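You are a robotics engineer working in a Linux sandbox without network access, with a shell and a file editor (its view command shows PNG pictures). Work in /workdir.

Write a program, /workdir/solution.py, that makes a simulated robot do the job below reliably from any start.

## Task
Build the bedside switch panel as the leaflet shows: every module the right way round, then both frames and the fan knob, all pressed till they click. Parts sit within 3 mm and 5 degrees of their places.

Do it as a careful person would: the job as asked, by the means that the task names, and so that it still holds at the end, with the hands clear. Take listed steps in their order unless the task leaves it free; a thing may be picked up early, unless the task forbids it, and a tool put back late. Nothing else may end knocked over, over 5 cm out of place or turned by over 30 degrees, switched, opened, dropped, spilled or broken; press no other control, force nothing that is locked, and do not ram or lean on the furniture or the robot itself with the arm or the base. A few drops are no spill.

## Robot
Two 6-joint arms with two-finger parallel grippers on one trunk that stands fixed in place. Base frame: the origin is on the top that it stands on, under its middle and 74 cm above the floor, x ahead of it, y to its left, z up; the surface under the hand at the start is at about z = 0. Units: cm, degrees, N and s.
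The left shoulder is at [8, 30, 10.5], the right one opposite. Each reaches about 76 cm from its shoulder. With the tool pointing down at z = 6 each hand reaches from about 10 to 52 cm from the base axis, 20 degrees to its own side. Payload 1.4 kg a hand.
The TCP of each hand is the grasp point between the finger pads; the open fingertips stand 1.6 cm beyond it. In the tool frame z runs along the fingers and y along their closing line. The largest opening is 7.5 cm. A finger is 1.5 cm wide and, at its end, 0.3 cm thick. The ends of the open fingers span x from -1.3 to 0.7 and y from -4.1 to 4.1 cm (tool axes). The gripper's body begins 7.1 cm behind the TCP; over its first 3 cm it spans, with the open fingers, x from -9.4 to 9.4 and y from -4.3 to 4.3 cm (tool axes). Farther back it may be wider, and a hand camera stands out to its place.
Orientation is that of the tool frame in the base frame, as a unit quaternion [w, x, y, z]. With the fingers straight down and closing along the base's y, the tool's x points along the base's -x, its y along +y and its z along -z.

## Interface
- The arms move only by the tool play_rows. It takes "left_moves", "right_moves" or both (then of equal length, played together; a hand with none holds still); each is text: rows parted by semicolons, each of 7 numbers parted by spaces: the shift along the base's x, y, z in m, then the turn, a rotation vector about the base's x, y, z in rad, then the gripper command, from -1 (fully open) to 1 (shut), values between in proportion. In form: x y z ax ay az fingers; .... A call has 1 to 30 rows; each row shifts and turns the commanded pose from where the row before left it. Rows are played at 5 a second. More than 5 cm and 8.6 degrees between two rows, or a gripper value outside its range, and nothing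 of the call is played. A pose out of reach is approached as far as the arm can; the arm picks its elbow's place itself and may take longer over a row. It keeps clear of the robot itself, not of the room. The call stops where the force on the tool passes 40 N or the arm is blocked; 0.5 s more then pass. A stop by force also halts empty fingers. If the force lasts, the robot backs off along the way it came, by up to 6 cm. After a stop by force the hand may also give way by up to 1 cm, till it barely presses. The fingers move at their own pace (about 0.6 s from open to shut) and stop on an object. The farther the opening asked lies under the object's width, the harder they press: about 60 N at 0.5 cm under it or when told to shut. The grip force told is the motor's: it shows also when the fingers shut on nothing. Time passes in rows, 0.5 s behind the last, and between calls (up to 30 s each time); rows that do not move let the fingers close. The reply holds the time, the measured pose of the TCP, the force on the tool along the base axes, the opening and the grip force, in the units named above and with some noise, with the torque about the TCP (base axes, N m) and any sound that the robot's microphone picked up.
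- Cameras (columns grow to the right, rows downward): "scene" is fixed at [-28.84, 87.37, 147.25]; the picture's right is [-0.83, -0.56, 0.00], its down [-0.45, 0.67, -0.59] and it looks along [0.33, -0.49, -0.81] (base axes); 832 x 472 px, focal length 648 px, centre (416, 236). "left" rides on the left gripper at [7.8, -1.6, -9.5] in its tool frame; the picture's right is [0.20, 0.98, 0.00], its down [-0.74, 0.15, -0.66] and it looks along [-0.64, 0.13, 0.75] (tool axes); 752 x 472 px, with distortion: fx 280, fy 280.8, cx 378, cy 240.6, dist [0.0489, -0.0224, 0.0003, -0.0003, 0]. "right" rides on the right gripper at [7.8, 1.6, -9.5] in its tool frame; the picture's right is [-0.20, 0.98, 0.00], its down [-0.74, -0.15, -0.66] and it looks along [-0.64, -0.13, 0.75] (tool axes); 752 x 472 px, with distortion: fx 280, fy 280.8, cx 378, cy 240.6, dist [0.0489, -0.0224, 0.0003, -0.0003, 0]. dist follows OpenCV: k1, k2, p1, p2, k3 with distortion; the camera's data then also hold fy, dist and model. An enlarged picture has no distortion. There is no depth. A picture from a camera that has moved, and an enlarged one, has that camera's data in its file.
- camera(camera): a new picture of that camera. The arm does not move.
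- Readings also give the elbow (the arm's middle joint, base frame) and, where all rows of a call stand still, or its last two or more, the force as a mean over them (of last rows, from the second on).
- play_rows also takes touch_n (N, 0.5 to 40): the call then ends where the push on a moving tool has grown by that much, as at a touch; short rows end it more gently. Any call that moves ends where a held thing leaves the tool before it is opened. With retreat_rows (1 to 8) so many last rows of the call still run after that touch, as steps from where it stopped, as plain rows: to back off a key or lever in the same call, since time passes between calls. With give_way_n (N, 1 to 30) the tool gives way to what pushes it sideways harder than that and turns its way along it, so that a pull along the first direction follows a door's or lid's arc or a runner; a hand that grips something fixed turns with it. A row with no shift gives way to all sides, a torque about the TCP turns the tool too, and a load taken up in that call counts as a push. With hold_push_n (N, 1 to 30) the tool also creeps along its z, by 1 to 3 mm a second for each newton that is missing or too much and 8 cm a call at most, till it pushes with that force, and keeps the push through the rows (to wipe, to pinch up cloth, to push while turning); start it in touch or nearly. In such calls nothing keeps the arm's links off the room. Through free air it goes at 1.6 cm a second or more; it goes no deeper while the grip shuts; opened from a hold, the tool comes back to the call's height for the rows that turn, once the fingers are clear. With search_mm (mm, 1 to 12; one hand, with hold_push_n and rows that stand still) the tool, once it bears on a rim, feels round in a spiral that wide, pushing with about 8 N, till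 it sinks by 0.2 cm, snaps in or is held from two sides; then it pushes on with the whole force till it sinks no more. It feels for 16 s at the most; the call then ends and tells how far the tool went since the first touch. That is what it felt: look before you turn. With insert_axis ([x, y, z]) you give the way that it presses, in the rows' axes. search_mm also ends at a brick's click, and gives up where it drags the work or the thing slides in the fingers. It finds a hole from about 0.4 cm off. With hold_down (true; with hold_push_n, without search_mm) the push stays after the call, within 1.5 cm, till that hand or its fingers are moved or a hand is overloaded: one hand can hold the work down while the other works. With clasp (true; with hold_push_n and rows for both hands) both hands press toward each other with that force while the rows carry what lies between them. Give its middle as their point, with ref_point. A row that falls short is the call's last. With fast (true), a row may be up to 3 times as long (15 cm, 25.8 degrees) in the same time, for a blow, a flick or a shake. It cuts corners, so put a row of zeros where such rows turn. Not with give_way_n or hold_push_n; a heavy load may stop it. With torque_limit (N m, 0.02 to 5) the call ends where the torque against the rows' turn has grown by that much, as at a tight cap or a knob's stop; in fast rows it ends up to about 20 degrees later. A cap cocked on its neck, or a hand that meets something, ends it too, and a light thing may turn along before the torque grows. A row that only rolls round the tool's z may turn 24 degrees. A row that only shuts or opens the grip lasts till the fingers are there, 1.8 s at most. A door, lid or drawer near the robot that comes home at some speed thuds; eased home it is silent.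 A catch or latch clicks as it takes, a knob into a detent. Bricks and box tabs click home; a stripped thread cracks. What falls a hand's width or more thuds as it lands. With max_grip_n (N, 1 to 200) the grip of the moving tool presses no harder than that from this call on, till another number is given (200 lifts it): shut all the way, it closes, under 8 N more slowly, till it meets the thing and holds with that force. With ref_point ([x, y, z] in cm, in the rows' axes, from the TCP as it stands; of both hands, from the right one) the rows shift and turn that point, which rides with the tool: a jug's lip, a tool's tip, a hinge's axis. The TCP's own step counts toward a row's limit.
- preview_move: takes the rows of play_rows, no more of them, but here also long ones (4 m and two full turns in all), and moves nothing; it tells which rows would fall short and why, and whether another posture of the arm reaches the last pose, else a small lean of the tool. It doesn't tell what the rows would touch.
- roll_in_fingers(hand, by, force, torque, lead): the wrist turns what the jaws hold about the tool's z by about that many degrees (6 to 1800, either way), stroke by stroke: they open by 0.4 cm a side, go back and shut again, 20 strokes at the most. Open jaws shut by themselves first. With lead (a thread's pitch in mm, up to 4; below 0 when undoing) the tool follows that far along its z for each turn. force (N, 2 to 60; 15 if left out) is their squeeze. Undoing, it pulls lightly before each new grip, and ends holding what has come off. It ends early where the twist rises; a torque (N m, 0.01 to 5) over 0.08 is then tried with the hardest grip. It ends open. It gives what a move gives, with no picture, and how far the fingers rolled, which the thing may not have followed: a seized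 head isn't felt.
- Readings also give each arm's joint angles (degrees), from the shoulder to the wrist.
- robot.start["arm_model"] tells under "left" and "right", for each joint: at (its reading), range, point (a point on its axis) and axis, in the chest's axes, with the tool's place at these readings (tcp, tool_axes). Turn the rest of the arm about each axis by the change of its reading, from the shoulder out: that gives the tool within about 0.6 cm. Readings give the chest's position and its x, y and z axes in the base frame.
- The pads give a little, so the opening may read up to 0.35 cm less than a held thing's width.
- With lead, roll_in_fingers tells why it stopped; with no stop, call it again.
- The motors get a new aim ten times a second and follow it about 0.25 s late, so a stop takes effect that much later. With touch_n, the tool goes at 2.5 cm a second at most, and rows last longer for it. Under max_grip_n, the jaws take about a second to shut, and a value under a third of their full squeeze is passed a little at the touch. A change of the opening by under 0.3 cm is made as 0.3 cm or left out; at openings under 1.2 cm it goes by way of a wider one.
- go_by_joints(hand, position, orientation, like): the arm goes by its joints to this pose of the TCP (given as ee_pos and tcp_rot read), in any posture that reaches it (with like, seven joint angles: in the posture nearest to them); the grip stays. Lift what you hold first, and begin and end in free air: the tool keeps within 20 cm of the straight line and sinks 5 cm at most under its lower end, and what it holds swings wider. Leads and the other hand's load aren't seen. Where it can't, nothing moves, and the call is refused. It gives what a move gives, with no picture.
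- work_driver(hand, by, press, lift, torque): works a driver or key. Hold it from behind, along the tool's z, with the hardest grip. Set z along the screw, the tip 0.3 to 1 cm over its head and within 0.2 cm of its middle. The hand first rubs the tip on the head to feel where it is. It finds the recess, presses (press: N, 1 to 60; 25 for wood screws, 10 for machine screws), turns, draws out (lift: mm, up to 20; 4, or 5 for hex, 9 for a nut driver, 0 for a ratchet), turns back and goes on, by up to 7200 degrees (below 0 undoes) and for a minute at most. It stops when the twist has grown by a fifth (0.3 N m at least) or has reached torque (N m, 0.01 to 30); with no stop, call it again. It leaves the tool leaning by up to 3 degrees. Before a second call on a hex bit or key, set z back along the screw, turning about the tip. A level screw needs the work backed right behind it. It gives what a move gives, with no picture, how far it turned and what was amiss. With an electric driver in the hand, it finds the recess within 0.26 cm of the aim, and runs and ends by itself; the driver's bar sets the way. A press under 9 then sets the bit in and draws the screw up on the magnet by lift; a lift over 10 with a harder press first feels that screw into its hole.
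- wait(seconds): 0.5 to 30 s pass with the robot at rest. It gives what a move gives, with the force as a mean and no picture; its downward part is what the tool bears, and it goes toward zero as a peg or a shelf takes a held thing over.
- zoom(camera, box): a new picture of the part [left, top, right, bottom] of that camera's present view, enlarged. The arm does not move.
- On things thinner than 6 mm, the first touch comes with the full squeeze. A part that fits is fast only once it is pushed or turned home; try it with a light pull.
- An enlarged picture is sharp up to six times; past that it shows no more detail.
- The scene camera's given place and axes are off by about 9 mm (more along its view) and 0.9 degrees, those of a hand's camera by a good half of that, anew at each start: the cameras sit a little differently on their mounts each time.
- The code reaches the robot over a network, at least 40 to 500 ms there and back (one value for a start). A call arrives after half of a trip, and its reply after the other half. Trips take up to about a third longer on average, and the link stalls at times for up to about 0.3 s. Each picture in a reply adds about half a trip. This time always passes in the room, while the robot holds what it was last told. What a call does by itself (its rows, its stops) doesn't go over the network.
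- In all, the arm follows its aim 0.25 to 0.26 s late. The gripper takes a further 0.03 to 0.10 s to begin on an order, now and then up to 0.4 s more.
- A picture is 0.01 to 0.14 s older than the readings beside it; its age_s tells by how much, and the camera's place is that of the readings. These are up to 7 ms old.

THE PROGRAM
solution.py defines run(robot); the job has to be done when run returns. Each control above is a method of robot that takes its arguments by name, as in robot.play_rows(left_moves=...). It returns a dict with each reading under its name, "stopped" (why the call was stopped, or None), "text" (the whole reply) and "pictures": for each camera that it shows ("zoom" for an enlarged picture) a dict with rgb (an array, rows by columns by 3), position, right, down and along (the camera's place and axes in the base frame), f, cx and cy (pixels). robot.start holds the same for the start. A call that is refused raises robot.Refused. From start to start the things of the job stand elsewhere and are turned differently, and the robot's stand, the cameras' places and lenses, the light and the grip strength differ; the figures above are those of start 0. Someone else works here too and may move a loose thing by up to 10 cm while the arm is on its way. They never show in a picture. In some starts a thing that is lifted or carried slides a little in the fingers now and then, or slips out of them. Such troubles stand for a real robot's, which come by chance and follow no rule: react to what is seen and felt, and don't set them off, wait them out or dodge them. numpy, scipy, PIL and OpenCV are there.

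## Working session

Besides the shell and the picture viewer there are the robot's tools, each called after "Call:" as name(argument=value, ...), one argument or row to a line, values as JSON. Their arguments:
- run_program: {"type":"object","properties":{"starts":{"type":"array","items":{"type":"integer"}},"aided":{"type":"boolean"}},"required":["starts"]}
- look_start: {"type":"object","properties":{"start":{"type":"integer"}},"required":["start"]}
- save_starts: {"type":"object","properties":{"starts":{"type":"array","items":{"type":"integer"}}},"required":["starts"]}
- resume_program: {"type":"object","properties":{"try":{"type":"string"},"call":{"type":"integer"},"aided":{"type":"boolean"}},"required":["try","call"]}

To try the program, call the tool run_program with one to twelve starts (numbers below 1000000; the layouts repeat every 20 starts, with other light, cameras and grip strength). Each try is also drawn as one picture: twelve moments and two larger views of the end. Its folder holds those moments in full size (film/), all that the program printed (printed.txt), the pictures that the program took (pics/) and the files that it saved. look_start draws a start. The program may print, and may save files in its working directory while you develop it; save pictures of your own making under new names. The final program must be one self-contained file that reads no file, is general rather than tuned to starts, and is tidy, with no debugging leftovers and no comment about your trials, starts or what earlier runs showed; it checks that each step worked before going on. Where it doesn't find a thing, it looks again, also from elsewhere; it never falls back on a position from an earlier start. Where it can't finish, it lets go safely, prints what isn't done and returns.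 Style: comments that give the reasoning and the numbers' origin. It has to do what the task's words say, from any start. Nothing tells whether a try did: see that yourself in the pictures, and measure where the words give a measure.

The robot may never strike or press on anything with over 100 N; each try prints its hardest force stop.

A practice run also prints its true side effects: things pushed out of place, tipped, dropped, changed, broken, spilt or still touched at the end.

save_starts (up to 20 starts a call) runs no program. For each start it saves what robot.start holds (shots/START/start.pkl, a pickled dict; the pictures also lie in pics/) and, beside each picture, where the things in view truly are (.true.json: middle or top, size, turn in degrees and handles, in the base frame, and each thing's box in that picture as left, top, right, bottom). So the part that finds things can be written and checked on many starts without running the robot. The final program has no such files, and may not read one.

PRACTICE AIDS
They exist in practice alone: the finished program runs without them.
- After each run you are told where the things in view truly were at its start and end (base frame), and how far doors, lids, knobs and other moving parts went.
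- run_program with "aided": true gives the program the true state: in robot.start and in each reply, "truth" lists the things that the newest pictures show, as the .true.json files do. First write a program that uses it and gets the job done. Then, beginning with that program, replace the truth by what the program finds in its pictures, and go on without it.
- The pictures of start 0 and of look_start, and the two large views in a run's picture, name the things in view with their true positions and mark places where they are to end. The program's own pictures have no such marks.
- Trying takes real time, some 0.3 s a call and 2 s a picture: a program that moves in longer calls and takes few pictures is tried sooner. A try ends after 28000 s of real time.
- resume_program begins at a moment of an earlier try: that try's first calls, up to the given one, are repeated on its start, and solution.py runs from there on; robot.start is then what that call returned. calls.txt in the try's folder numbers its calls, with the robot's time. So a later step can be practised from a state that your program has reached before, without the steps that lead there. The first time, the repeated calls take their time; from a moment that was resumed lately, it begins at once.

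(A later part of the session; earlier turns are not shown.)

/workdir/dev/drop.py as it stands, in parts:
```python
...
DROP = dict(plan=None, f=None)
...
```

Call:
run_program(
  starts=[20,21,23,25,26,27,28,29,32,34,35,38],
  aided=true,
)

```text
start 20: the program ran to its end; ended at 1013 s after 609 calls; force stops 0; side effects: none; picture: runs/021_start20/film.png
truly, at the start (base frame, cm): switch panel middle [32.8, 4.7, 2.1], turned -94.0 degrees; lamp switch middle [30.0, -31.3, 1.8], turned -161.0 degrees; lamp switch middle [33.1, 36.7, 1.8], turned -60.0 degrees; fan regulator middle [33.9, -22.6, 3.0], turned -90.0 degrees; privacy switch middle [25.0, 26.1, 1.8], turned -163.0 degrees; lamp switch middle [27.2, 21.6, 2.5], turned -90.0 degrees; charger module middle [25.8, 40.1, 1.7], turned 98.0 degrees; service switch middle [28.2, -22.4, 1.8], turned -73.0 degrees; blank module middle [34.1, 22.2, 1.8], turned -26.0 degrees; lamp switch middle [37.0, -12.1, 1.8], turned -159.0 degrees; socket module middle [34.5, 29.6, 2.5], turned -148.0 degrees; cover frame middle [44.7, 28.6, 2.1], turned -90.0 degrees; cover frame middle [43.4, -20.6, 2.1], turned -90.0 degrees; fan knob middle [27.8, -13.9, 1.7], turned 12.0 degrees; parts board middle [36.2, 28.6, 0.8], turned -90.0 degrees; parts board middle [34.9, -20.6, 0.8], turned -90.0 degrees
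truly, at the end (base frame, cm): switch panel middle [32.8, 4.7, 2.1], turned -94.0 degrees; lamp switch middle [36.7, -1.1, 3.7], turned -94.0 degrees; lamp switch middle [37.5, 10.0, 3.7], turned -94.0 degrees; fan regulator middle [37.1, 4.4, 4.2], turned -94.0 degrees; privacy switch middle [36.9, 1.1, 3.7], turned -94.0 degrees; lamp switch middle [37.4, 7.7, 3.7], turned -94.0 degrees; charger module middle [29.0, 10.6, 3.7], turned -94.0 degrees; service switch middle [28.8, 8.4, 3.7], turned -94.0 degrees; blank module middle [28.6, 6.2, 3.7], turned 86.0 degrees; lamp switch middle [28.5, 3.9, 3.7], turned -94.0 degrees; socket module middle [28.2, 0.6, 3.7], turned -94.0 degrees; cover frame middle [37.1, 4.4, 4.5], turned -94.0 degrees; cover frame middle [28.5, 5.0, 4.5], turned -94.0 degrees; fan knob middle [37.1, 4.4, 6.2], turned -97.0 degrees; parts board middle [36.4, 28.5, 0.8], turned -90.0 degrees; parts board middle [34.9, -20.6, 0.8], turned -90.0 degrees

start 21: the program ran to its end; ended at 963 s after 569 calls; force stops 0; side effects: none; picture: runs/021_start21/film.png
truly, at the start (base frame, cm): switch panel middle [28.6, -0.6, 2.1], turned -90.0 degrees; lamp switch middle [26.6, -29.0, 1.8], turned -118.0 degrees; lamp switch middle [33.9, 30.2, 2.5], turned -91.0 degrees; fan regulator middle [34.2, -25.8, 3.0], turned -91.0 degrees; privacy switch middle [25.0, 19.0, 1.8], turned 91.0 degrees; lamp switch middle [20.9, 14.0, 1.7], turned 166.0 degrees; charger module middle [24.1, 33.7, 1.8], turned -126.0 degrees; service switch middle [26.2, -23.7, 2.5], turned -91.0 degrees; lamp switch middle [36.9, -18.7, 1.8], turned 49.0 degrees; socket module middle [33.8, 22.9, 2.5], turned -91.0 degrees; cover frame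 middle [43.3, 23.0, 2.1], turned -91.0 degrees; cover frame middle [43.7, -23.9, 2.1], turned -91.0 degrees; fan knob middle [21.2, -17.3, 1.3], turned -74.0 degrees; parts board middle [35.2, -23.8, 0.8], turned -91.0 degrees; parts board middle [34.8, 23.2, 0.8], turned -91.0 degrees; leaflet middle [62.3, -1.4, 13.3], turned -87.0 degrees
truly, at the end (base frame, cm): switch panel middle [28.6, -0.6, 2.1], turned -90.0 degrees; lamp switch middle [33.0, -6.1, 3.7], turned -90.0 degrees; lamp switch middle [32.9, 2.8, 3.7], turned -90.0 degrees; fan regulator middle [32.9, -0.6, 4.2], turned -90.0 degrees; privacy switch middle [33.0, -3.9, 3.7], turned -90.0 degrees; lamp switch middle [24.3, -1.7, 3.7], turned -90.0 degrees; service switch middle [24.4, 2.8, 3.7], turned -90.0 degrees; blank module middle [24.3, 0.6, 3.7], turned 90.0 degrees; lamp switch middle [32.9, 5.0, 3.7], turned -90.0 degrees; socket module middle [24.3, -5.0, 3.7], turned -90.0 degrees; cover frame middle [32.9, -0.6, 4.5], turned -90.0 degrees; cover frame middle [24.3, -0.6, 4.5], turned 90.0 degrees; fan knob middle [32.9, -0.6, 6.2], turned -122.0 degrees; parts board middle [34.9, 23.1, 0.8], turned -91.0 degrees; parts board middle [35.2, -23.8, 0.8], turned -91.0 degrees

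start 23: the program ran to its end; ended at 1218 s after 644 calls; force stops 1, the hardest at 40 N; side effects: none; picture: runs/021_start23/film.png
truly, at the start (base frame, cm): switch panel middle [26.0, -6.8, 2.1], turned 179.0 degrees; lamp switch middle [23.5, -38.0, 1.8], turned 107.0 degrees; lamp switch middle [34.9, 25.2, 2.5], turned -90.0 degrees; fan regulator middle [33.9, -32.5, 3.0], turned -90.0 degrees; privacy switch middle [24.6, 20.6, 1.8], turned -41.0 degrees; lamp switch middle [21.9, 11.7, 1.6], turned -171.0 degrees; charger module middle [25.1, 26.5, 1.8], turned -72.0 degrees; service switch middle [25.9, -32.8, 1.8], turned -19.0 degrees; blank module middle [34.9, 10.7, 2.5], turned -90.0 degrees; lamp switch middle [31.2, -23.4, 1.8], turned -171.0 degrees; socket module middle [32.9, 19.6, 2.5], turned -101.0 degrees; cover frame middle [44.4, 18.2, 2.1], turned -90.0 degrees; cover frame middle [43.4, -30.5, 2.1], turned -90.0 degrees; parts board middle [34.9, -30.5, 0.8], turned -90.0 degrees; parts board middle [35.9, 18.2, 0.8], turned -90.0 degrees; leaflet middle [61.7, 0.5, 13.3], turned -93.0 degrees
truly, at the end (base frame, cm): switch panel middle [26.0, -6.8, 2.1], turned 179.0 degrees; lamp switch middle [31.4, -11.2, 3.7], turned 179.0 degrees; lamp switch middle [29.2, -11.2, 3.7], turned 179.0 degrees; fan regulator middle [25.9, -11.1, 4.2], turned 179.0 degrees; privacy switch middle [22.5, -11.0, 3.7], turned 179.0 degrees; lamp switch middle [20.3, -11.0, 3.7], turned 179.0 degrees; charger module middle [31.6, -2.7, 3.7], turned 179.0 degrees; service switch middle [29.4, -2.5, 3.7], turned 179.0 degrees; blank module middle [27.2, -2.5, 3.7], turned -1.0 degrees; lamp switch middle [24.9, -2.5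, 3.7], turned 179.0 degrees; socket module middle [21.6, -2.4, 3.7], turned 179.0 degrees; cover frame middle [25.9, -11.1, 4.5], turned -1.0 degrees; cover frame middle [26.1, -2.5, 4.5], turned 178.0 degrees; fan knob middle [25.9, -11.1, 6.2], turned 0.0 degrees; parts board middle [34.9, -30.5, 0.8], turned -90.0 degrees; parts board middle [35.9, 18.2, 0.8], turned -90.0 degrees

start 25: the program ran to its end; ended at 1139 s after 657 calls; force stops 0; side effects: none; picture: runs/021_start25/film.png
truly, at the start (base frame, cm): switch panel middle [33.3, -1.3, 2.1], turned -81.0 degrees; lamp switch middle [28.3, -31.5, 1.8], turned -90.0 degrees; lamp switch middle [33.9, 30.5, 2.5], turned -90.0 degrees; fan regulator middle [34.2, -24.6, 3.0], turned 71.0 degrees; privacy switch middle [25.2, 21.6, 1.8], turned 113.0 degrees; lamp switch middle [22.9, 16.2, 1.8], turned 72.0 degrees; charger module middle [25.9, 31.6, 1.8], turned -93.0 degrees; service switch middle [25.9, -25.5, 2.5], turned -90.0 degrees; blank module middle [33.9, 16.0, 2.5], turned -90.0 degrees; lamp switch middle [33.9, -18.5, 2.5], turned -90.0 degrees; socket module middle [33.9, 23.2, 2.5], turned -90.0 degrees; cover frame middle [43.4, 23.5, 2.1], turned -90.0 degrees; cover frame middle [43.4, -25.5, 2.1], turned -90.0 degrees; fan knob middle [23.6, -17.4, 1.7], turned 11.0 degrees; parts board middle [34.9, -25.5, 0.8], turned -90.0 degrees; parts board middle [34.9, 23.5, 0.8], turned -90.0 degrees
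truly, at the end (base frame, cm): switch panel middle [33.3, -1.3, 2.1], turned -81.0 degrees; lamp switch middle [29.2, -3.1, 3.7], turned -81.0 degrees; lamp switch middle [37.1, 2.6, 3.7], turned -81.0 degrees; fan regulator middle [37.6, -0.7, 4.2], turned -81.0 degrees; privacy switch middle [38.1, -4.0, 3.7], turned -81.0 degrees; lamp switch middle [38.5, -6.1, 3.7], turned -81.0 degrees; charger module middle [28.3, 3.5, 3.7], turned -81.0 degrees; service switch middle [28.6, 1.3, 3.7], turned -81.0 degrees; blank module middle [29.0, -0.9, 3.7], turned -81.0 degrees; lamp switch middle [36.7, 4.8, 3.7], turned -81.0 degrees; socket module middle [29.8, -6.4, 3.7], turned -81.0 degrees; cover frame middle [37.6, -0.7, 4.5], turned -81.0 degrees; cover frame middle [29.1, -2.0, 4.5], turned -81.0 degrees; fan knob middle [37.6, -0.7, 6.2], turned -132.0 degrees; parts board middle [34.9, -25.5, 0.8], turned -90.0 degrees; parts board middle [35.0, 23.6, 0.8], turned -90.0 degrees

start 26: the program ran to its end; ended at 1221 s after 672 calls; force stops 2, the hardest at 40 N; side effects: none; picture: runs/021_start26/film.png
truly, at the start (base frame, cm): switch panel middle [27.8, -0.9, 2.1], turned -97.0 degrees; lamp switch middle [23.8, -32.7, 1.8], turned -174.0 degrees; lamp switch middle [33.9, 30.5, 2.5], turned -90.0 degrees; fan regulator middle [33.0, -34.7, 3.0], turned -161.0 degrees; privacy switch middle [25.9, 23.5, 2.5], turned -90.0 degrees; lamp switch middle [25.9, 16.5, 2.5], turned -90.0 degrees; charger module middle [24.5, 32.1, 1.8], turned -136.0 degrees; service switch middle [26.1, -25.7, 2.5], turned -92.0 degrees; blank module middle [33.9, 16.0, 2.5], turned -90.0 degrees; lamp switch middle [37.8, -17.0, 1.8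], turned -167.0 degrees; socket module middle [33.9, 23.2, 2.5], turned -90.0 degrees; cover frame middle [43.4, 23.5, 2.1], turned -90.0 degrees; cover frame middle [43.6, -26.2, 2.1], turned -92.0 degrees; fan knob middle [22.9, -21.3, 1.7], turned -64.0 degrees; parts board middle [35.1, -25.9, 0.8], turned -92.0 degrees; parts board middle [34.9, 23.5, 0.8], turned -90.0 degrees
truly, at the end (base frame, cm): switch panel middle [27.8, -0.9, 2.1], turned -97.0 degrees; lamp switch middle [31.4, -7.0, 3.7], turned -97.0 degrees; lamp switch middle [32.7, 4.1, 3.7], turned -97.0 degrees; fan regulator middle [32.1, -1.5, 4.2], turned -97.0 degrees; privacy switch middle [31.7, -4.8, 3.7], turned -97.0 degrees; lamp switch middle [32.5, 1.8, 3.7], turned -97.0 degrees; charger module middle [24.2, 5.1, 3.7], turned -97.0 degrees; service switch middle [23.9, 2.9, 3.7], turned -97.0 degrees; blank module middle [23.7, 0.7, 3.7], turned -97.0 degrees; lamp switch middle [23.4, -1.5, 3.7], turned -97.0 degrees; socket module middle [23.0, -4.8, 3.7], turned -97.0 degrees; cover frame middle [32.0, -1.5, 4.5], turned -97.0 degrees; cover frame middle [43.6, -26.2, 2.1], turned -92.0 degrees; fan knob middle [23.8, -20.6, 1.7], turned -69.0 degrees; parts board middle [35.1, -25.9, 0.8], turned -92.0 degrees; parts board middle [34.9, 23.5, 0.8], turned -90.0 degrees

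start 27: the program ran to its end; ended at 1230 s after 699 calls; force stops 0; side effects: none; picture: runs/021_start27/film.png
truly, at the start (base frame, cm): switch panel middle [31.6, -5.5, 2.1], turned -93.0 degrees; lamp switch middle [26.7, -40.7, 2.5], turned -86.0 degrees; lamp switch middle [34.6, 27.5, 1.8], turned 51.0 degrees; fan regulator middle [33.3, -40.7, 3.0], turned -102.0 degrees; privacy switch middle [28.8, 18.6, 1.8], turned -8.0 degrees; lamp switch middle [25.0, 12.7, 1.8], turned 127.0 degrees; charger module middle [24.5, 28.6, 1.8], turned 51.0 degrees; service switch middle [23.6, -33.4, 1.8], turned -141.0 degrees; blank module middle [33.9, 11.0, 2.5], turned -90.0 degrees; lamp switch middle [38.2, -29.1, 1.8], turned -4.0 degrees; socket module middle [33.9, 18.2, 2.5], turned -90.0 degrees; cover frame middle [43.4, 18.5, 2.1], turned -90.0 degrees; cover frame middle [43.7, -32.6, 2.1], turned -86.0 degrees; fan knob middle [22.9, -22.2, 1.5], turned 42.0 degrees; parts board middle [35.2, -33.1, 0.8], turned -86.0 degrees; parts board middle [34.9, 18.5, 0.8], turned -90.0 degrees
truly, at the end (base frame, cm): switch panel middle [31.6, -5.5, 2.1], turned -93.0 degrees; lamp switch middle [36.1, -2.3, 3.7], turned -93.0 degrees; lamp switch middle [36.2, -0.1, 3.7], turned -93.0 degrees; fan regulator middle [35.9, -5.7, 4.2], turned -93.0 degrees; privacy switch middle [35.7, -9.0, 3.7], turned -93.0 degrees; lamp switch middle [27.3, -6.4, 3.7], turned -93.0 degrees; charger module middle [27.6, 0.3, 3.7], turned -93.0 degrees; service switch middle [27.5, -1.9, 3.7], turned -93.0 degrees; blank module middle [27.4, -4.2, 3.7], turned -93.0 degrees; lamp switch middle [35.6, -11.2, 3.7], turned -93.0 degrees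; socket module middle [27.1, -9.7, 3.7], turned -92.0 degrees; cover frame middle [35.9, -5.7, 4.5], turned 87.0 degrees; cover frame middle [27.3, -5.3, 4.5], turned -93.0 degrees; fan knob middle [35.9, -5.7, 6.2], turned 44.0 degrees; parts board middle [35.3, -33.1, 0.8], turned -86.0 degrees; parts board middle [34.9, 18.5, 0.8], turned -90.0 degrees

start 28: the program ran to its end; ended at 1042 s after 626 calls; force stops 0; side effects: none; picture: runs/021_start28/film.png
truly, at the start (base frame, cm): switch panel middle [29.2, -0.4, 2.1], turned -93.0 degrees; lamp switch middle [28.3, -35.7, 1.8], turned 45.0 degrees; lamp switch middle [34.4, 32.5, 1.8], turned -73.0 degrees; fan regulator middle [31.0, -27.2, 3.0], turned 169.0 degrees; lamp switch middle [22.6, 18.2, 1.8], turned 24.0 degrees; charger module middle [25.9, 30.5, 2.5], turned -90.0 degrees; service switch middle [24.2, -26.5, 1.8], turned -107.0 degrees; blank module middle [32.1, 16.7, 1.8], turned 147.0 degrees; lamp switch middle [34.1, -19.0, 2.5], turned -90.0 degrees; socket module middle [32.4, 26.3, 2.5], turned -156.0 degrees; cover frame middle [43.4, 23.5, 2.1], turned -90.0 degrees; cover frame middle [43.6, -26.0, 2.1], turned -90.0 degrees; fan knob middle [24.0, -15.3, 1.7], turned -47.0 degrees; parts board middle [35.1, -26.0, 0.8], turned -90.0 degrees; parts board middle [34.9, 23.5, 0.8], turned -90.0 degrees; leaflet middle [60.4, -1.6, 13.3], turned -92.0 degrees
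truly, at the end (base frame, cm): switch panel middle [29.2, -0.4, 2.1], turned -93.0 degrees; lamp switch middle [33.1, -6.2, 3.7], turned -93.0 degrees; lamp switch middle [24.9, -1.3, 3.7], turned -93.0 degrees; fan regulator middle [33.5, -0.6, 4.2], turned -93.0 degrees; privacy switch middle [33.3, -4.0, 3.7], turned -93.0 degrees; lamp switch middle [33.8, 4.9, 3.7], turned -93.0 degrees; charger module middle [25.2, 5.3, 3.7], turned -93.0 degrees; service switch middle [25.0, 3.1, 3.7], turned -93.0 degrees; blank module middle [25.0, 0.9, 3.7], turned 87.0 degrees; lamp switch middle [33.6, 2.7, 3.7], turned -93.0 degrees; socket module middle [24.7, -4.7, 3.7], turned -93.0 degrees; cover frame middle [33.5, -0.6, 4.5], turned -93.0 degrees; cover frame middle [24.9, -0.2, 4.5], turned 87.0 degrees; fan knob middle [33.5, -0.6, 6.2], turned -153.0 degrees; parts board middle [35.1, -26.0, 0.8], turned -90.0 degrees; parts board middle [34.9, 23.5, 0.8], turned -90.0 degrees

start 29: the program ran to its end; ended at 1351 s after 701 calls; force stops 0; side effects: none; picture: runs/021_start29/film.png
truly, at the start (base frame, cm): switch panel middle [29.4, 8.6, 2.1], turned -90.0 degrees; lamp switch middle [25.5, -24.2, 1.8], turned -150.0 degrees; lamp switch middle [30.8, 39.9, 1.8], turned -112.0 degrees; fan regulator middle [33.0, -24.3, 3.0], turned 161.0 degrees; privacy switch middle [26.4, 33.4, 2.5], turned -88.0 degrees; lamp switch middle [21.1, 27.7, 1.5], turned -168.0 degrees; service switch middle [26.2, -17.3, 1.8], turned 62.0 degrees; blank module middle [37.7, 25.4, 1.8], turned -70.0 degrees; lamp switch middle [34.3, -8.8, 2.5], turned -95.0 degrees; socket module middle [34.4, 33.3, 2.5], turned -88.0 degrees; cover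 frame middle [43.9, 33.8, 2.1], turned -88.0 degrees; cover frame middle [43.2, -16.6, 2.1], turned -95.0 degrees; fan knob middle [26.4, -8.1, 1.7], turned -95.0 degrees; parts board middle [35.4, 33.6, 0.8], turned -88.0 degrees; parts board middle [34.7, -15.9, 0.8], turned -95.0 degrees; leaflet middle [62.7, 7.1, 13.3], turned -90.0 degrees
truly, at the end (base frame, cm): switch panel middle [29.4, 8.6, 2.1], turned -90.0 degrees; lamp switch middle [33.6, 3.0, 3.7], turned -90.0 degrees; lamp switch middle [33.6, 14.1, 3.7], turned -90.0 degrees; fan regulator middle [33.7, 8.6, 4.2], turned -90.0 degrees; privacy switch middle [33.6, 5.2, 3.7], turned -90.0 degrees; lamp switch middle [25.0, 7.5, 3.7], turned -90.0 degrees; charger module middle [25.1, 14.1, 3.7], turned -90.0 degrees; service switch middle [25.1, 11.9, 3.7], turned -90.0 degrees; blank module middle [25.0, 9.7, 3.7], turned -90.0 degrees; lamp switch middle [33.6, 11.9, 3.7], turned -90.0 degrees; socket module middle [25.1, 4.2, 3.7], turned -90.0 degrees; cover frame middle [33.7, 8.6, 4.5], turned 90.0 degrees; cover frame middle [25.1, 8.6, 4.5], turned -90.0 degrees; fan knob middle [33.7, 8.6, 6.2], turned -72.0 degrees; parts board middle [35.4, 33.6, 0.8], turned -88.0 degrees; parts board middle [34.7, -15.9, 0.8], turned -95.0 degrees

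start 32: the program ran to its end; ended at 1640 s after 906 calls; force stops 0; side effects: none; picture: runs/021_start32/film.png
truly, at the start (base frame, cm): switch panel middle [36.0, -1.1, 2.1], turned -82.0 degrees; lamp switch middle [27.7, -31.1, 1.8], turned 49.0 degrees; lamp switch middle [33.9, 30.5, 2.5], turned -90.0 degrees; fan regulator middle [33.8, -28.2, 3.0], turned -91.0 degrees; privacy switch middle [27.9, 23.1, 1.8], turned -157.0 degrees; charger module middle [22.6, 33.1, 1.8], turned -169.0 degrees; service switch middle [23.5, -25.1, 1.8], turned -126.0 degrees; blank module middle [31.8, 16.6, 1.8], turned -117.0 degrees; lamp switch middle [32.2, -18.3, 1.8], turned -55.0 degrees; socket module middle [33.9, 23.2, 2.5], turned -90.0 degrees; cover frame middle [43.4, 23.5, 2.1], turned -90.0 degrees; cover frame middle [43.3, -26.3, 2.1], turned -91.0 degrees; fan knob middle [21.0, -16.7, 1.4], turned -121.0 degrees; parts board middle [34.8, -26.2, 0.8], turned -91.0 degrees; parts board middle [34.9, 23.5, 0.8], turned -90.0 degrees; leaflet middle [61.3, 1.4, 13.3], turned -88.0 degrees
truly, at the end (base frame, cm): switch panel middle [36.0, -1.1, 2.1], turned -82.0 degrees; lamp switch middle [31.9, -2.9, 3.7], turned -82.0 degrees; lamp switch middle [39.8, 2.8, 3.7], turned -81.0 degrees; fan regulator middle [40.3, -0.5, 4.2], turned -81.0 degrees; privacy switch middle [40.8, -3.8, 3.7], turned -82.0 degrees; lamp switch middle [39.5, 5.0, 3.7], turned -81.0 degrees; charger module middle [31.0, 3.7, 3.7], turned -82.0 degrees; service switch middle [31.3, 1.5, 3.7], turned -81.0 degrees; blank module middle [31.6, -0.7, 3.7], turned 99.0 degrees; lamp switch middle [41.1, -6.0, 3.7], turned -81.0 degrees;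 socket module middle [32.4, -6.2, 3.7], turned -81.0 degrees; cover frame middle [40.3, -0.5, 4.5], turned -82.0 degrees; cover frame middle [31.8, -1.8, 4.5], turned -82.0 degrees; fan knob middle [40.3, -0.5, 6.2], turned -140.0 degrees; parts board middle [34.9, -26.2, 0.8], turned -91.0 degrees; parts board middle [35.0, 23.4, 0.8], turned -90.0 degrees

start 34: the program ran to its end; ended at 1099 s after 633 calls; force stops 0; side effects: none; picture: runs/021_start34/film.png
truly, at the start (base frame, cm): switch panel middle [35.9, 2.6, 2.1], turned -2.0 degrees; lamp switch middle [28.0, -29.2, 1.8], turned 25.0 degrees; lamp switch middle [33.9, 35.5, 2.5], turned -90.0 degrees; fan regulator middle [33.3, -23.0, 3.0], turned -93.0 degrees; privacy switch middle [25.9, 28.5, 2.5], turned -90.0 degrees; lamp switch middle [22.6, 20.1, 1.8], turned 156.0 degrees; charger module middle [23.1, 33.7, 1.8], turned -93.0 degrees; service switch middle [25.4, -20.6, 2.5], turned -93.0 degrees; blank module middle [33.9, 21.0, 2.5], turned -90.0 degrees; lamp switch middle [37.8, -17.3, 1.8], turned -10.0 degrees; socket module middle [34.8, 30.6, 2.5], turned -78.0 degrees; cover frame middle [43.4, 28.5, 2.1], turned -90.0 degrees; cover frame middle [42.9, -21.5, 2.1], turned -93.0 degrees; fan knob middle [28.4, -13.6, 1.7], turned -6.0 degrees; parts board middle [34.9, 28.5, 0.8], turned -90.0 degrees; parts board middle [34.4, -21.1, 0.8], turned -93.0 degrees
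truly, at the end (base frame, cm): switch panel middle [35.9, 2.6, 2.1], turned -2.0 degrees; lamp switch middle [41.6, 6.8, 3.7], turned -2.0 degrees; lamp switch middle [32.7, 7.0, 3.7], turned -2.0 degrees; fan regulator middle [36.0, 6.9, 4.2], turned -2.0 degrees; privacy switch middle [39.4, 6.9, 3.7], turned -2.0 degrees; lamp switch middle [30.5, 7.1, 3.7], turned -1.0 degrees; charger module middle [30.3, -1.5, 3.7], turned -2.0 degrees; service switch middle [32.5, -1.6, 3.7], turned -2.0 degrees; blank module middle [34.7, -1.6, 3.7], turned -2.0 degrees; lamp switch middle [36.9, -1.7, 3.7], turned -2.0 degrees; socket module middle [40.2, -1.8, 3.7], turned -2.0 degrees; cover frame middle [36.0, 6.9, 4.5], turned 179.0 degrees; cover frame middle [35.8, -1.7, 4.5], turned 178.0 degrees; fan knob middle [36.0, 6.9, 6.2], turned 64.0 degrees; parts board middle [35.0, 28.5, 0.8], turned -90.0 degrees; parts board middle [34.3, -21.0, 0.8], turned -93.0 degrees

start 35: the program ran to its end; ended at 311 s after 168 calls; force stops 0; side effects: none; picture: runs/021_start35/film.png
truly, at the start (base frame, cm): switch panel middle [24.9, -10.0, 2.1], turned -92.0 degrees; lamp switch middle [29.2, 22.2, 1.8], turned -11.0 degrees; fan regulator middle [29.3, -40.2, 3.0], turned -69.0 degrees; privacy switch middle [23.5, 14.4, 1.8], turned 24.0 degrees; lamp switch middle [18.4, 5.9, 1.8], turned 73.0 degrees; charger module middle [20.9, 20.5, 2.5], turned -90.0 degrees; service switch middle [19.8, -35.1, 1.8], turned 115.0 degrees; blank module middle [28.1, 5.3, 1.8], turned -7.0 degrees; lamp switch middle [30.4, -32.7, 1.8], turned -140.0 degrees; socket module middle [28.9, 13.2, 2.5], turned -90.0 degrees; cover frame middle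 [38.4, 13.5, 2.1], turned -90.0 degrees; cover frame middle [39.1, -35.7, 2.1], turned -89.0 degrees; fan knob middle [18.7, -25.6, 1.7], turned 43.0 degrees; parts board middle [30.6, -35.8, 0.8], turned -89.0 degrees; parts board middle [29.9, 13.5, 0.8], turned -90.0 degrees; leaflet middle [57.9, -12.7, 13.3], turned -90.0 degrees
truly, at the end (base frame, cm): switch panel middle [24.9, -10.0, 2.1], turned -92.0 degrees; lamp switch middle [22.4, -45.6, 1.8], turned -48.0 degrees; lamp switch middle [25.7, 20.8, 1.8], turned 28.0 degrees; fan regulator middle [29.2, -10.2, 4.2], turned -93.0 degrees; privacy switch middle [23.5, 14.4, 1.8], turned 24.0 degrees; lamp switch middle [29.3, -6.9, 3.6], turned -93.0 degrees; charger module middle [20.9, 20.5, 2.5], turned -90.0 degrees; service switch middle [19.9, -35.0, 1.8], turned 115.0 degrees; blank module middle [28.1, 5.3, 1.8], turned -7.0 degrees; lamp switch middle [25.8, -27.1, 1.8], turned 123.0 degrees; socket module middle [28.9, 13.2, 2.5], turned -90.0 degrees; cover frame middle [38.4, 13.5, 2.1], turned -90.0 degrees; cover frame middle [39.2, -35.6, 2.1], turned -89.0 degrees; fan knob middle [18.8, -25.5, 1.7], turned 43.0 degrees; parts board middle [30.7, -35.8, 0.8], turned -89.0 degrees; parts board middle [29.9, 13.5, 0.8], turned -90.0 degrees

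start 38: the program ran to its end; ended at 1771 s after 856 calls; force stops 1, the hardest at 40 N; side effects: none; picture: runs/021_start38/film.png
truly, at the start (base frame, cm): switch panel middle [33.3, 3.2, 2.1], turned -89.0 degrees; lamp switch middle [23.2, -28.1, 1.8], turned 166.0 degrees; lamp switch middle [33.5, 38.7, 1.8], turned -125.0 degrees; fan regulator middle [34.2, -23.4, 3.0], turned -93.0 degrees; privacy switch middle [26.4, 28.0, 1.8], turned 3.0 degrees; charger module middle [25.0, 38.6, 1.8], turned 155.0 degrees; service switch middle [26.3, -20.9, 2.5], turned -93.0 degrees; blank module middle [37.1, 22.9, 1.8], turned -163.0 degrees; lamp switch middle [36.4, -16.4, 1.8], turned 41.0 degrees; socket module middle [31.9, 30.0, 2.5], turned 122.0 degrees; cover frame middle [43.8, 30.6, 2.1], turned -85.0 degrees; cover frame middle [43.8, -22.0, 2.1], turned -93.0 degrees; fan knob middle [29.2, -12.9, 1.7], turned -125.0 degrees; parts board middle [35.4, 29.9, 0.8], turned -85.0 degrees; parts board middle [35.3, -21.5, 0.8], turned -93.0 degrees; leaflet middle [62.1, 3.8, 13.3], turned -89.0 degrees
truly, at the end (base frame, cm): switch panel middle [33.3, 3.2, 2.1], turned -89.0 degrees; lamp switch middle [29.0, 2.0, 3.7], turned -89.0 degrees; lamp switch middle [37.6, 8.9, 3.7], turned -89.0 degrees; fan regulator middle [37.6, 3.3, 4.2], turned -89.0 degrees; privacy switch middle [37.7, 0.0, 3.7], turned -89.0 degrees; lamp switch middle [37.6, 6.6, 3.7], turned -89.0 degrees; charger module middle [29.0, 8.7, 3.7], turned -89.0 degrees; service switch middle [28.9, 6.5, 3.7], turned -89.0 degrees; blank module middle [29.0, 4.3, 3.7], turned 91.0 degrees; lamp switch middle [37.7, -2.2, 3.7], turned -89.0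 degrees; socket module middle [29.1, -1.3, 3.7], turned -89.0 degrees; cover frame middle [37.6, 3.3, 4.5], turned -89.0 degrees; cover frame middle [29.0, 3.2, 4.5], turned -89.0 degrees; fan knob middle [37.6, 3.3, 6.2], turned -55.0 degrees; parts board middle [35.4, 29.9, 0.8], turned -85.0 degrees; parts board middle [35.5, -21.4, 0.8], turned -93.0 degrees
```

```bash
cd /workdir && rm -rf src_021 && cp -r src src_021; cat > tmp/sum.sh <<'EOF'
#!/bin/bash
for f in /workdir/runs/$1_start*/dev.txt; do s=${f#*_start}; echo "${s%/*}: steps $(grep -c '^STEP' $f) surveys $(grep -c '^SURVEY' $f) drops $(grep -c '^DROP #' $f) natural $(grep -c 'left the tool' $f) none $(grep -c '^STEP.*none' $f) pops $(grep -c 'heard.*pop' $f) 40N $(grep -c 'passed its' $f) $(grep -E 'clicked|Not fitted|latch|Error' $f | tail -1 | cut -c1-50) $(tail -1 $f)"; done
EOF
chmod +x tmp/sum.sh; tmp/sum.sh 021; tail -n 32 runs/021_start35/dev.txt | grep -v "  off" | cut -c1-200; echo; tail -n 45 runs/021_start26/dev.txt | grep -v "  off" | cut -c1-200
```

```text
20: steps 32 surveys 5 drops 3 natural 0 none 0 pops 0 40N 0 All modules, both frames and the knob clicked in. CPU 329 real 2420
21: steps 29 surveys 5 drops 4 natural 0 none 0 pops 0 40N 0 All modules, both frames and the knob clicked in. CPU 238 real 2261
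23: steps 33 surveys 6 drops 4 natural 0 none 0 pops 0 40N 1 All modules, both frames and the knob clicked in. CPU 225 real 2599
25: steps 31 surveys 6 drops 3 natural 0 none 2 pops 0 40N 0 All modules, both frames and the knob clicked in. CPU 462 real 2712
26: steps 29 surveys 6 drops 2 natural 0 none 2 pops 0 40N 2 Not fitted: frame, frame, knob CPU 378 real 2856
27: steps 32 surveys 8 drops 6 natural 0 none 0 pops 0 40N 0 All modules, both frames and the knob clicked in. CPU 380 real 2748
28: steps 33 surveys 6 drops 5 natural 0 none 0 pops 0 40N 0 All modules, both frames and the knob clicked in. CPU 156 real 2154
29: steps 37 surveys 7 drops 5 natural 0 none 0 pops 0 40N 0 All modules, both frames and the knob clicked in. CPU 361 real 2727
32: steps 43 surveys 13 drops 5 natural 0 none 0 pops 0 40N 0 All modules, both frames and the knob clicked in. CPU 649 real 4060
34: steps 43 surveys 5 drops 3 natural 0 none 1 pops 0 40N 0 All modules, both frames and the knob clicked in. CPU 321 real 2532
35: steps 7 surveys 3 drops 2 natural 0 none 0 pops 0 40N 0 Not fitted: lamp, privacy, lamp, blank, service, c CPU 168 real 943
38: steps 43 surveys 15 drops 6 natural 0 none 0 pops 0 40N 1 All modules, both frames and the knob clicked in. CPU 890 real 4120
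  #111 hand 0.69 64 [-0.1   0.02 -0.03  0.04 -0.65 -0.12]
  #111 panel 0.83 130 [ 0.15 -0.09  0.1  -0.15  0.19  0.35] [0.58 0.54]
    #115 t218 right=5 hold_=10 searc=4 p [29.53, -6.96, 8.28] F [-1.6, -0.4, 11.1] w 4.41 51.8  ince the first touch: [-0.02, -0.03, 0.01]
  #119 hand 0.71 64 [ 0.03 -0.05 -0.03  0.03 -0.24 -0.01]
  #119 panel 0.83 137 [ 0.05  0.12  0.06 -0.21  0.38 -0.18] [0.58 0.55]
    #126 t228 right=5 hold_=10 searc=4 p [29.54, -7.21, 6.86] F [0.8, 0.7, 0.1] w 4.41 51.7 row 5 (right): it sank and bears again, or is held from two  ince the first touch: [0.0, -0.01, -0.63]
  #129 panel 0.85 183 [-0.02  0.02  0.07 -0.29  0.52 -0.12] [0.57 0.54]
    #132 t236 right=6 p [29.68, -6.87, 6.86] F [1.1, 2.0, 16.2] w 0.0 39.7  heard: snap
  pressed #132 [-0.14  0.02 -0.04] r lean 5 F [ 1.1  2.  16.2] snaps 2 0
STEP #133 t237 lamp (lamp) right via -1 -1 w4.5 ? [ 30.35 -33.01   2.09] [ 27.   -30.19   1.93] c6.5
  #135 again 0.75 89 [ 0.21 -0.    0.16  0.11 -0.45 -0.11]
DROP #140 lamp f 0.61 [ 27.13 -29.27   6.71]
SURVEY #161 ['right'] 7 41s panel [ 25.05 -10.18] -92.5 missing []
    fr0.56(39,14,t1) so0.71(29,13,t2) ch0.66(21,21,t0) bl0.56(28,5,t87) pr0.65(24,15,t86) la0.57(26,21,t87) fr0.55(39,-36,t0) la0.63(26,-27,t87) se0.50(20,-35,t86) la0.41(22,-46,t86) kn0.54(19,-26,t0)
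    TRUTH lamp [(([25.7, 20.8,  1.8]), 28.0), (([ 25.8, -27.1,   1.8]), 123.0), (([ 22.4, -45.6,   1.8]), -48.0)] FOUND [(([25.83, 20.94,  1.84]), (0.57), 87), (([ 25.95, -27.27,   1.87]), (0.63), 87)
STEP #161 t274 lamp (lamp) right via 41 -45 w4.5 ? [ 22.42 -45.98   1.7 ] [ 23.8  -42.     4.01] c4.3
  #163 again 0.84 80 [ 0.27 -0.16  0.36  0.57 -0.04  0.74]
    #164 t307 right=1 p [22.04, -44.12, 6.69] F [-0.4, 0.0, 0.2] w 5.62 0.1  s far as the arm can: row 1 (row 1: the arm would meet the robot's body; short by 1.3 cm and
    #165 t308 right=9 touch=10 p [21.93, -44.11, 6.52] F [-0.4, -0.3, 0.5] w 5.62 0.1  s far as the arm can: row 2 (row 2: the arm would meet the robot's body; short by 0.5 cm and
    #166 t309 right=9 touch=10 p [21.92, -44.11, 6.52] F [0.4, 0.2, -0.1] w 5.62 0.0  s far as the arm can: row 1 (row 1: the arm would meet the robot's body; short by 0.5 cm and
A call was refused: row 1 steps farther than a row can; nothing moved
Not fitted: lamp, privacy, lamp, blank, service, charger, lamp, socket, frame, frame, knob
CPU 168 real 943

  pressed #558 [-0.18 -0.22 -0.21] l lean 15 F [ 0.7  0.9 27.6] snaps 10 0
STEP #559 t1048 frame (frame) right IN 5 5 w5.8 ? [31.91 -1.64  5.1 ] [31.91 -1.64  4.97] c0.6
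  #562 again 0.59 158 [-0.29  0.14  0.19 -0.3   1.91  0.78]
  #568 hand 0.81 156 [ 0.09  0.02 -0.02  0.08  2.97 -0.5 ]
  #568 panel 0.79 264 [-0.34  0.04  0.06 -0.17 -0.14  0.21] [0.59 0.66]
  #576 panel 0.70 304 [ 0.04  0.09  0.01 -0.26  0.16 -0.34] [0.55 0.66]
  pressed #581 [ 0.23 -0.24 -0.06] r lean 10 F [ 0.1  1.9 31.6] snaps 10 0
  #584 panel 0.69 300 [-0.08 -0.11 -0.01 -0.32  0.01  0.3 ] [0.55 0.64]
  pressed #589 [ 0.22 -0.28 -0.07] r lean 10 F [ 1.3 -2.  32.1] snaps 10 0
  #592 panel 0.69 296 [ 0.04  0.04  0.04 -0.22  0.1  -0.08] [0.55 0.65]
    #597 t1108 right=4 p [31.99, -1.32, 7.48] F [0.0, -0.7, 0.2] w 5.18 0.0 row 4 (right): the force on the tool passed its limit at 40  
  pressed #597 [ 0.01 -0.17  0.86] r lean 10 F [ 0.  -0.7  0.2] snaps 10 0
STEP #599 t1110 frame (frame) right IN 5 5 w5.8 ? [32.01 -1.31  5.1 ] [32.01 -1.31  4.97] c0.7
  #601 again 0.71 143 [ 0.05 -0.02  0.07 -0.33  3.71  0.67]
  #607 hand 0.83 157 [ 0.17  0.01  0.2   0.03  1.17 -0.61]
  #607 panel 0.77 259 [-0.   -0.03  0.07 -0.19 -0.15  0.15] [0.59 0.67]
  #613 panel 0.73 305 [ 0.04  0.09  0.04 -0.17  0.2  -0.38] [0.55 0.67]
  pressed #618 [ 0.21 -0.24 -0.76] r lean 10 F [ 0.5  0.7 29.5] snaps 10 0
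  #621 panel 0.71 302 [-0.08 -0.07  0.03 -0.15  0.07  0.21] [0.55 0.67]
  pressed #626 [ 0.2  -0.32 -0.63] r lean 10 F [ 1.2 -0.1 27.1] snaps 10 0
  #629 panel 0.72 297 [ 0.01 -0.04  0.03 -0.2   0.08  0.01] [0.55 0.67]
  pressed #634 [ 0.16 -0.3  -0.76] r lean 10 F [-0.3 -0.2 27.5] snaps 10 0
STEP #635 t1164 frame (frame) right IN 5 5 w5.8 ? [31.96 -1.27  5.1 ] [31.96 -1.27  4.97] c0.7
  #637 again 0.78 118 [ 0.07  0.02 -0.65 -0.54  0.22  0.35]
  #643 hand 0.84 155 [ 0.07 -0.01  0.02  0.14  0.06 -0.16]
  #643 panel 0.74 256 [-0.01  0.02  0.02 -0.06  0.13  0.03] [0.55 0.64]
  #649 panel 0.74 295 [ 0.08  0.11  0.03 -0.26  0.16 -0.23] [0.56 0.68]
  pressed #654 [ 0.3  -0.36 -0.75] r lean 10 F [ 0.1  0.2 28.1] snaps 10 0
  #657 panel 0.71 298 [-0.09 -0.13  0.03 -0.14  0.12  0.19] [0.55 0.68]
  pressed #662 [ 0.09 -0.24 -0.57] r lean 10 F [ 1.6  1.6 28.8] snaps 10 0
  #665 panel 0.74 301 [ 0.07  0.09  0.01 -0.2   0.09 -0.06] [0.55 0.67]
  pressed #670 [ 0.27 -0.29 -0.74] r lean 10 F [ 0.3  1.2 29.6] snaps 10 0
Not fitted: frame, frame, knob
CPU 378 real 2856
```

```bash
cd /workdir; ls; wc -l src/*
```

```text
dev
dev.txt
mk.sh
mkfinal.sh
pics
runs
shots
solution.py
src
src_013
src_016
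src_017
src_018
src_018pre
src_019
src_021
start0
tile.py
tmp
      0 src/old
    162 src/p1_geometry.py
    145 src/p2_models.py
    260 src/p3_vision.py
    198 src/p4_calib.py
    283 src/p5_parts.py
    307 src/p6_motion.py
    187 src/p7_plan.py
    435 src/p8_job.py
   1977 total
```

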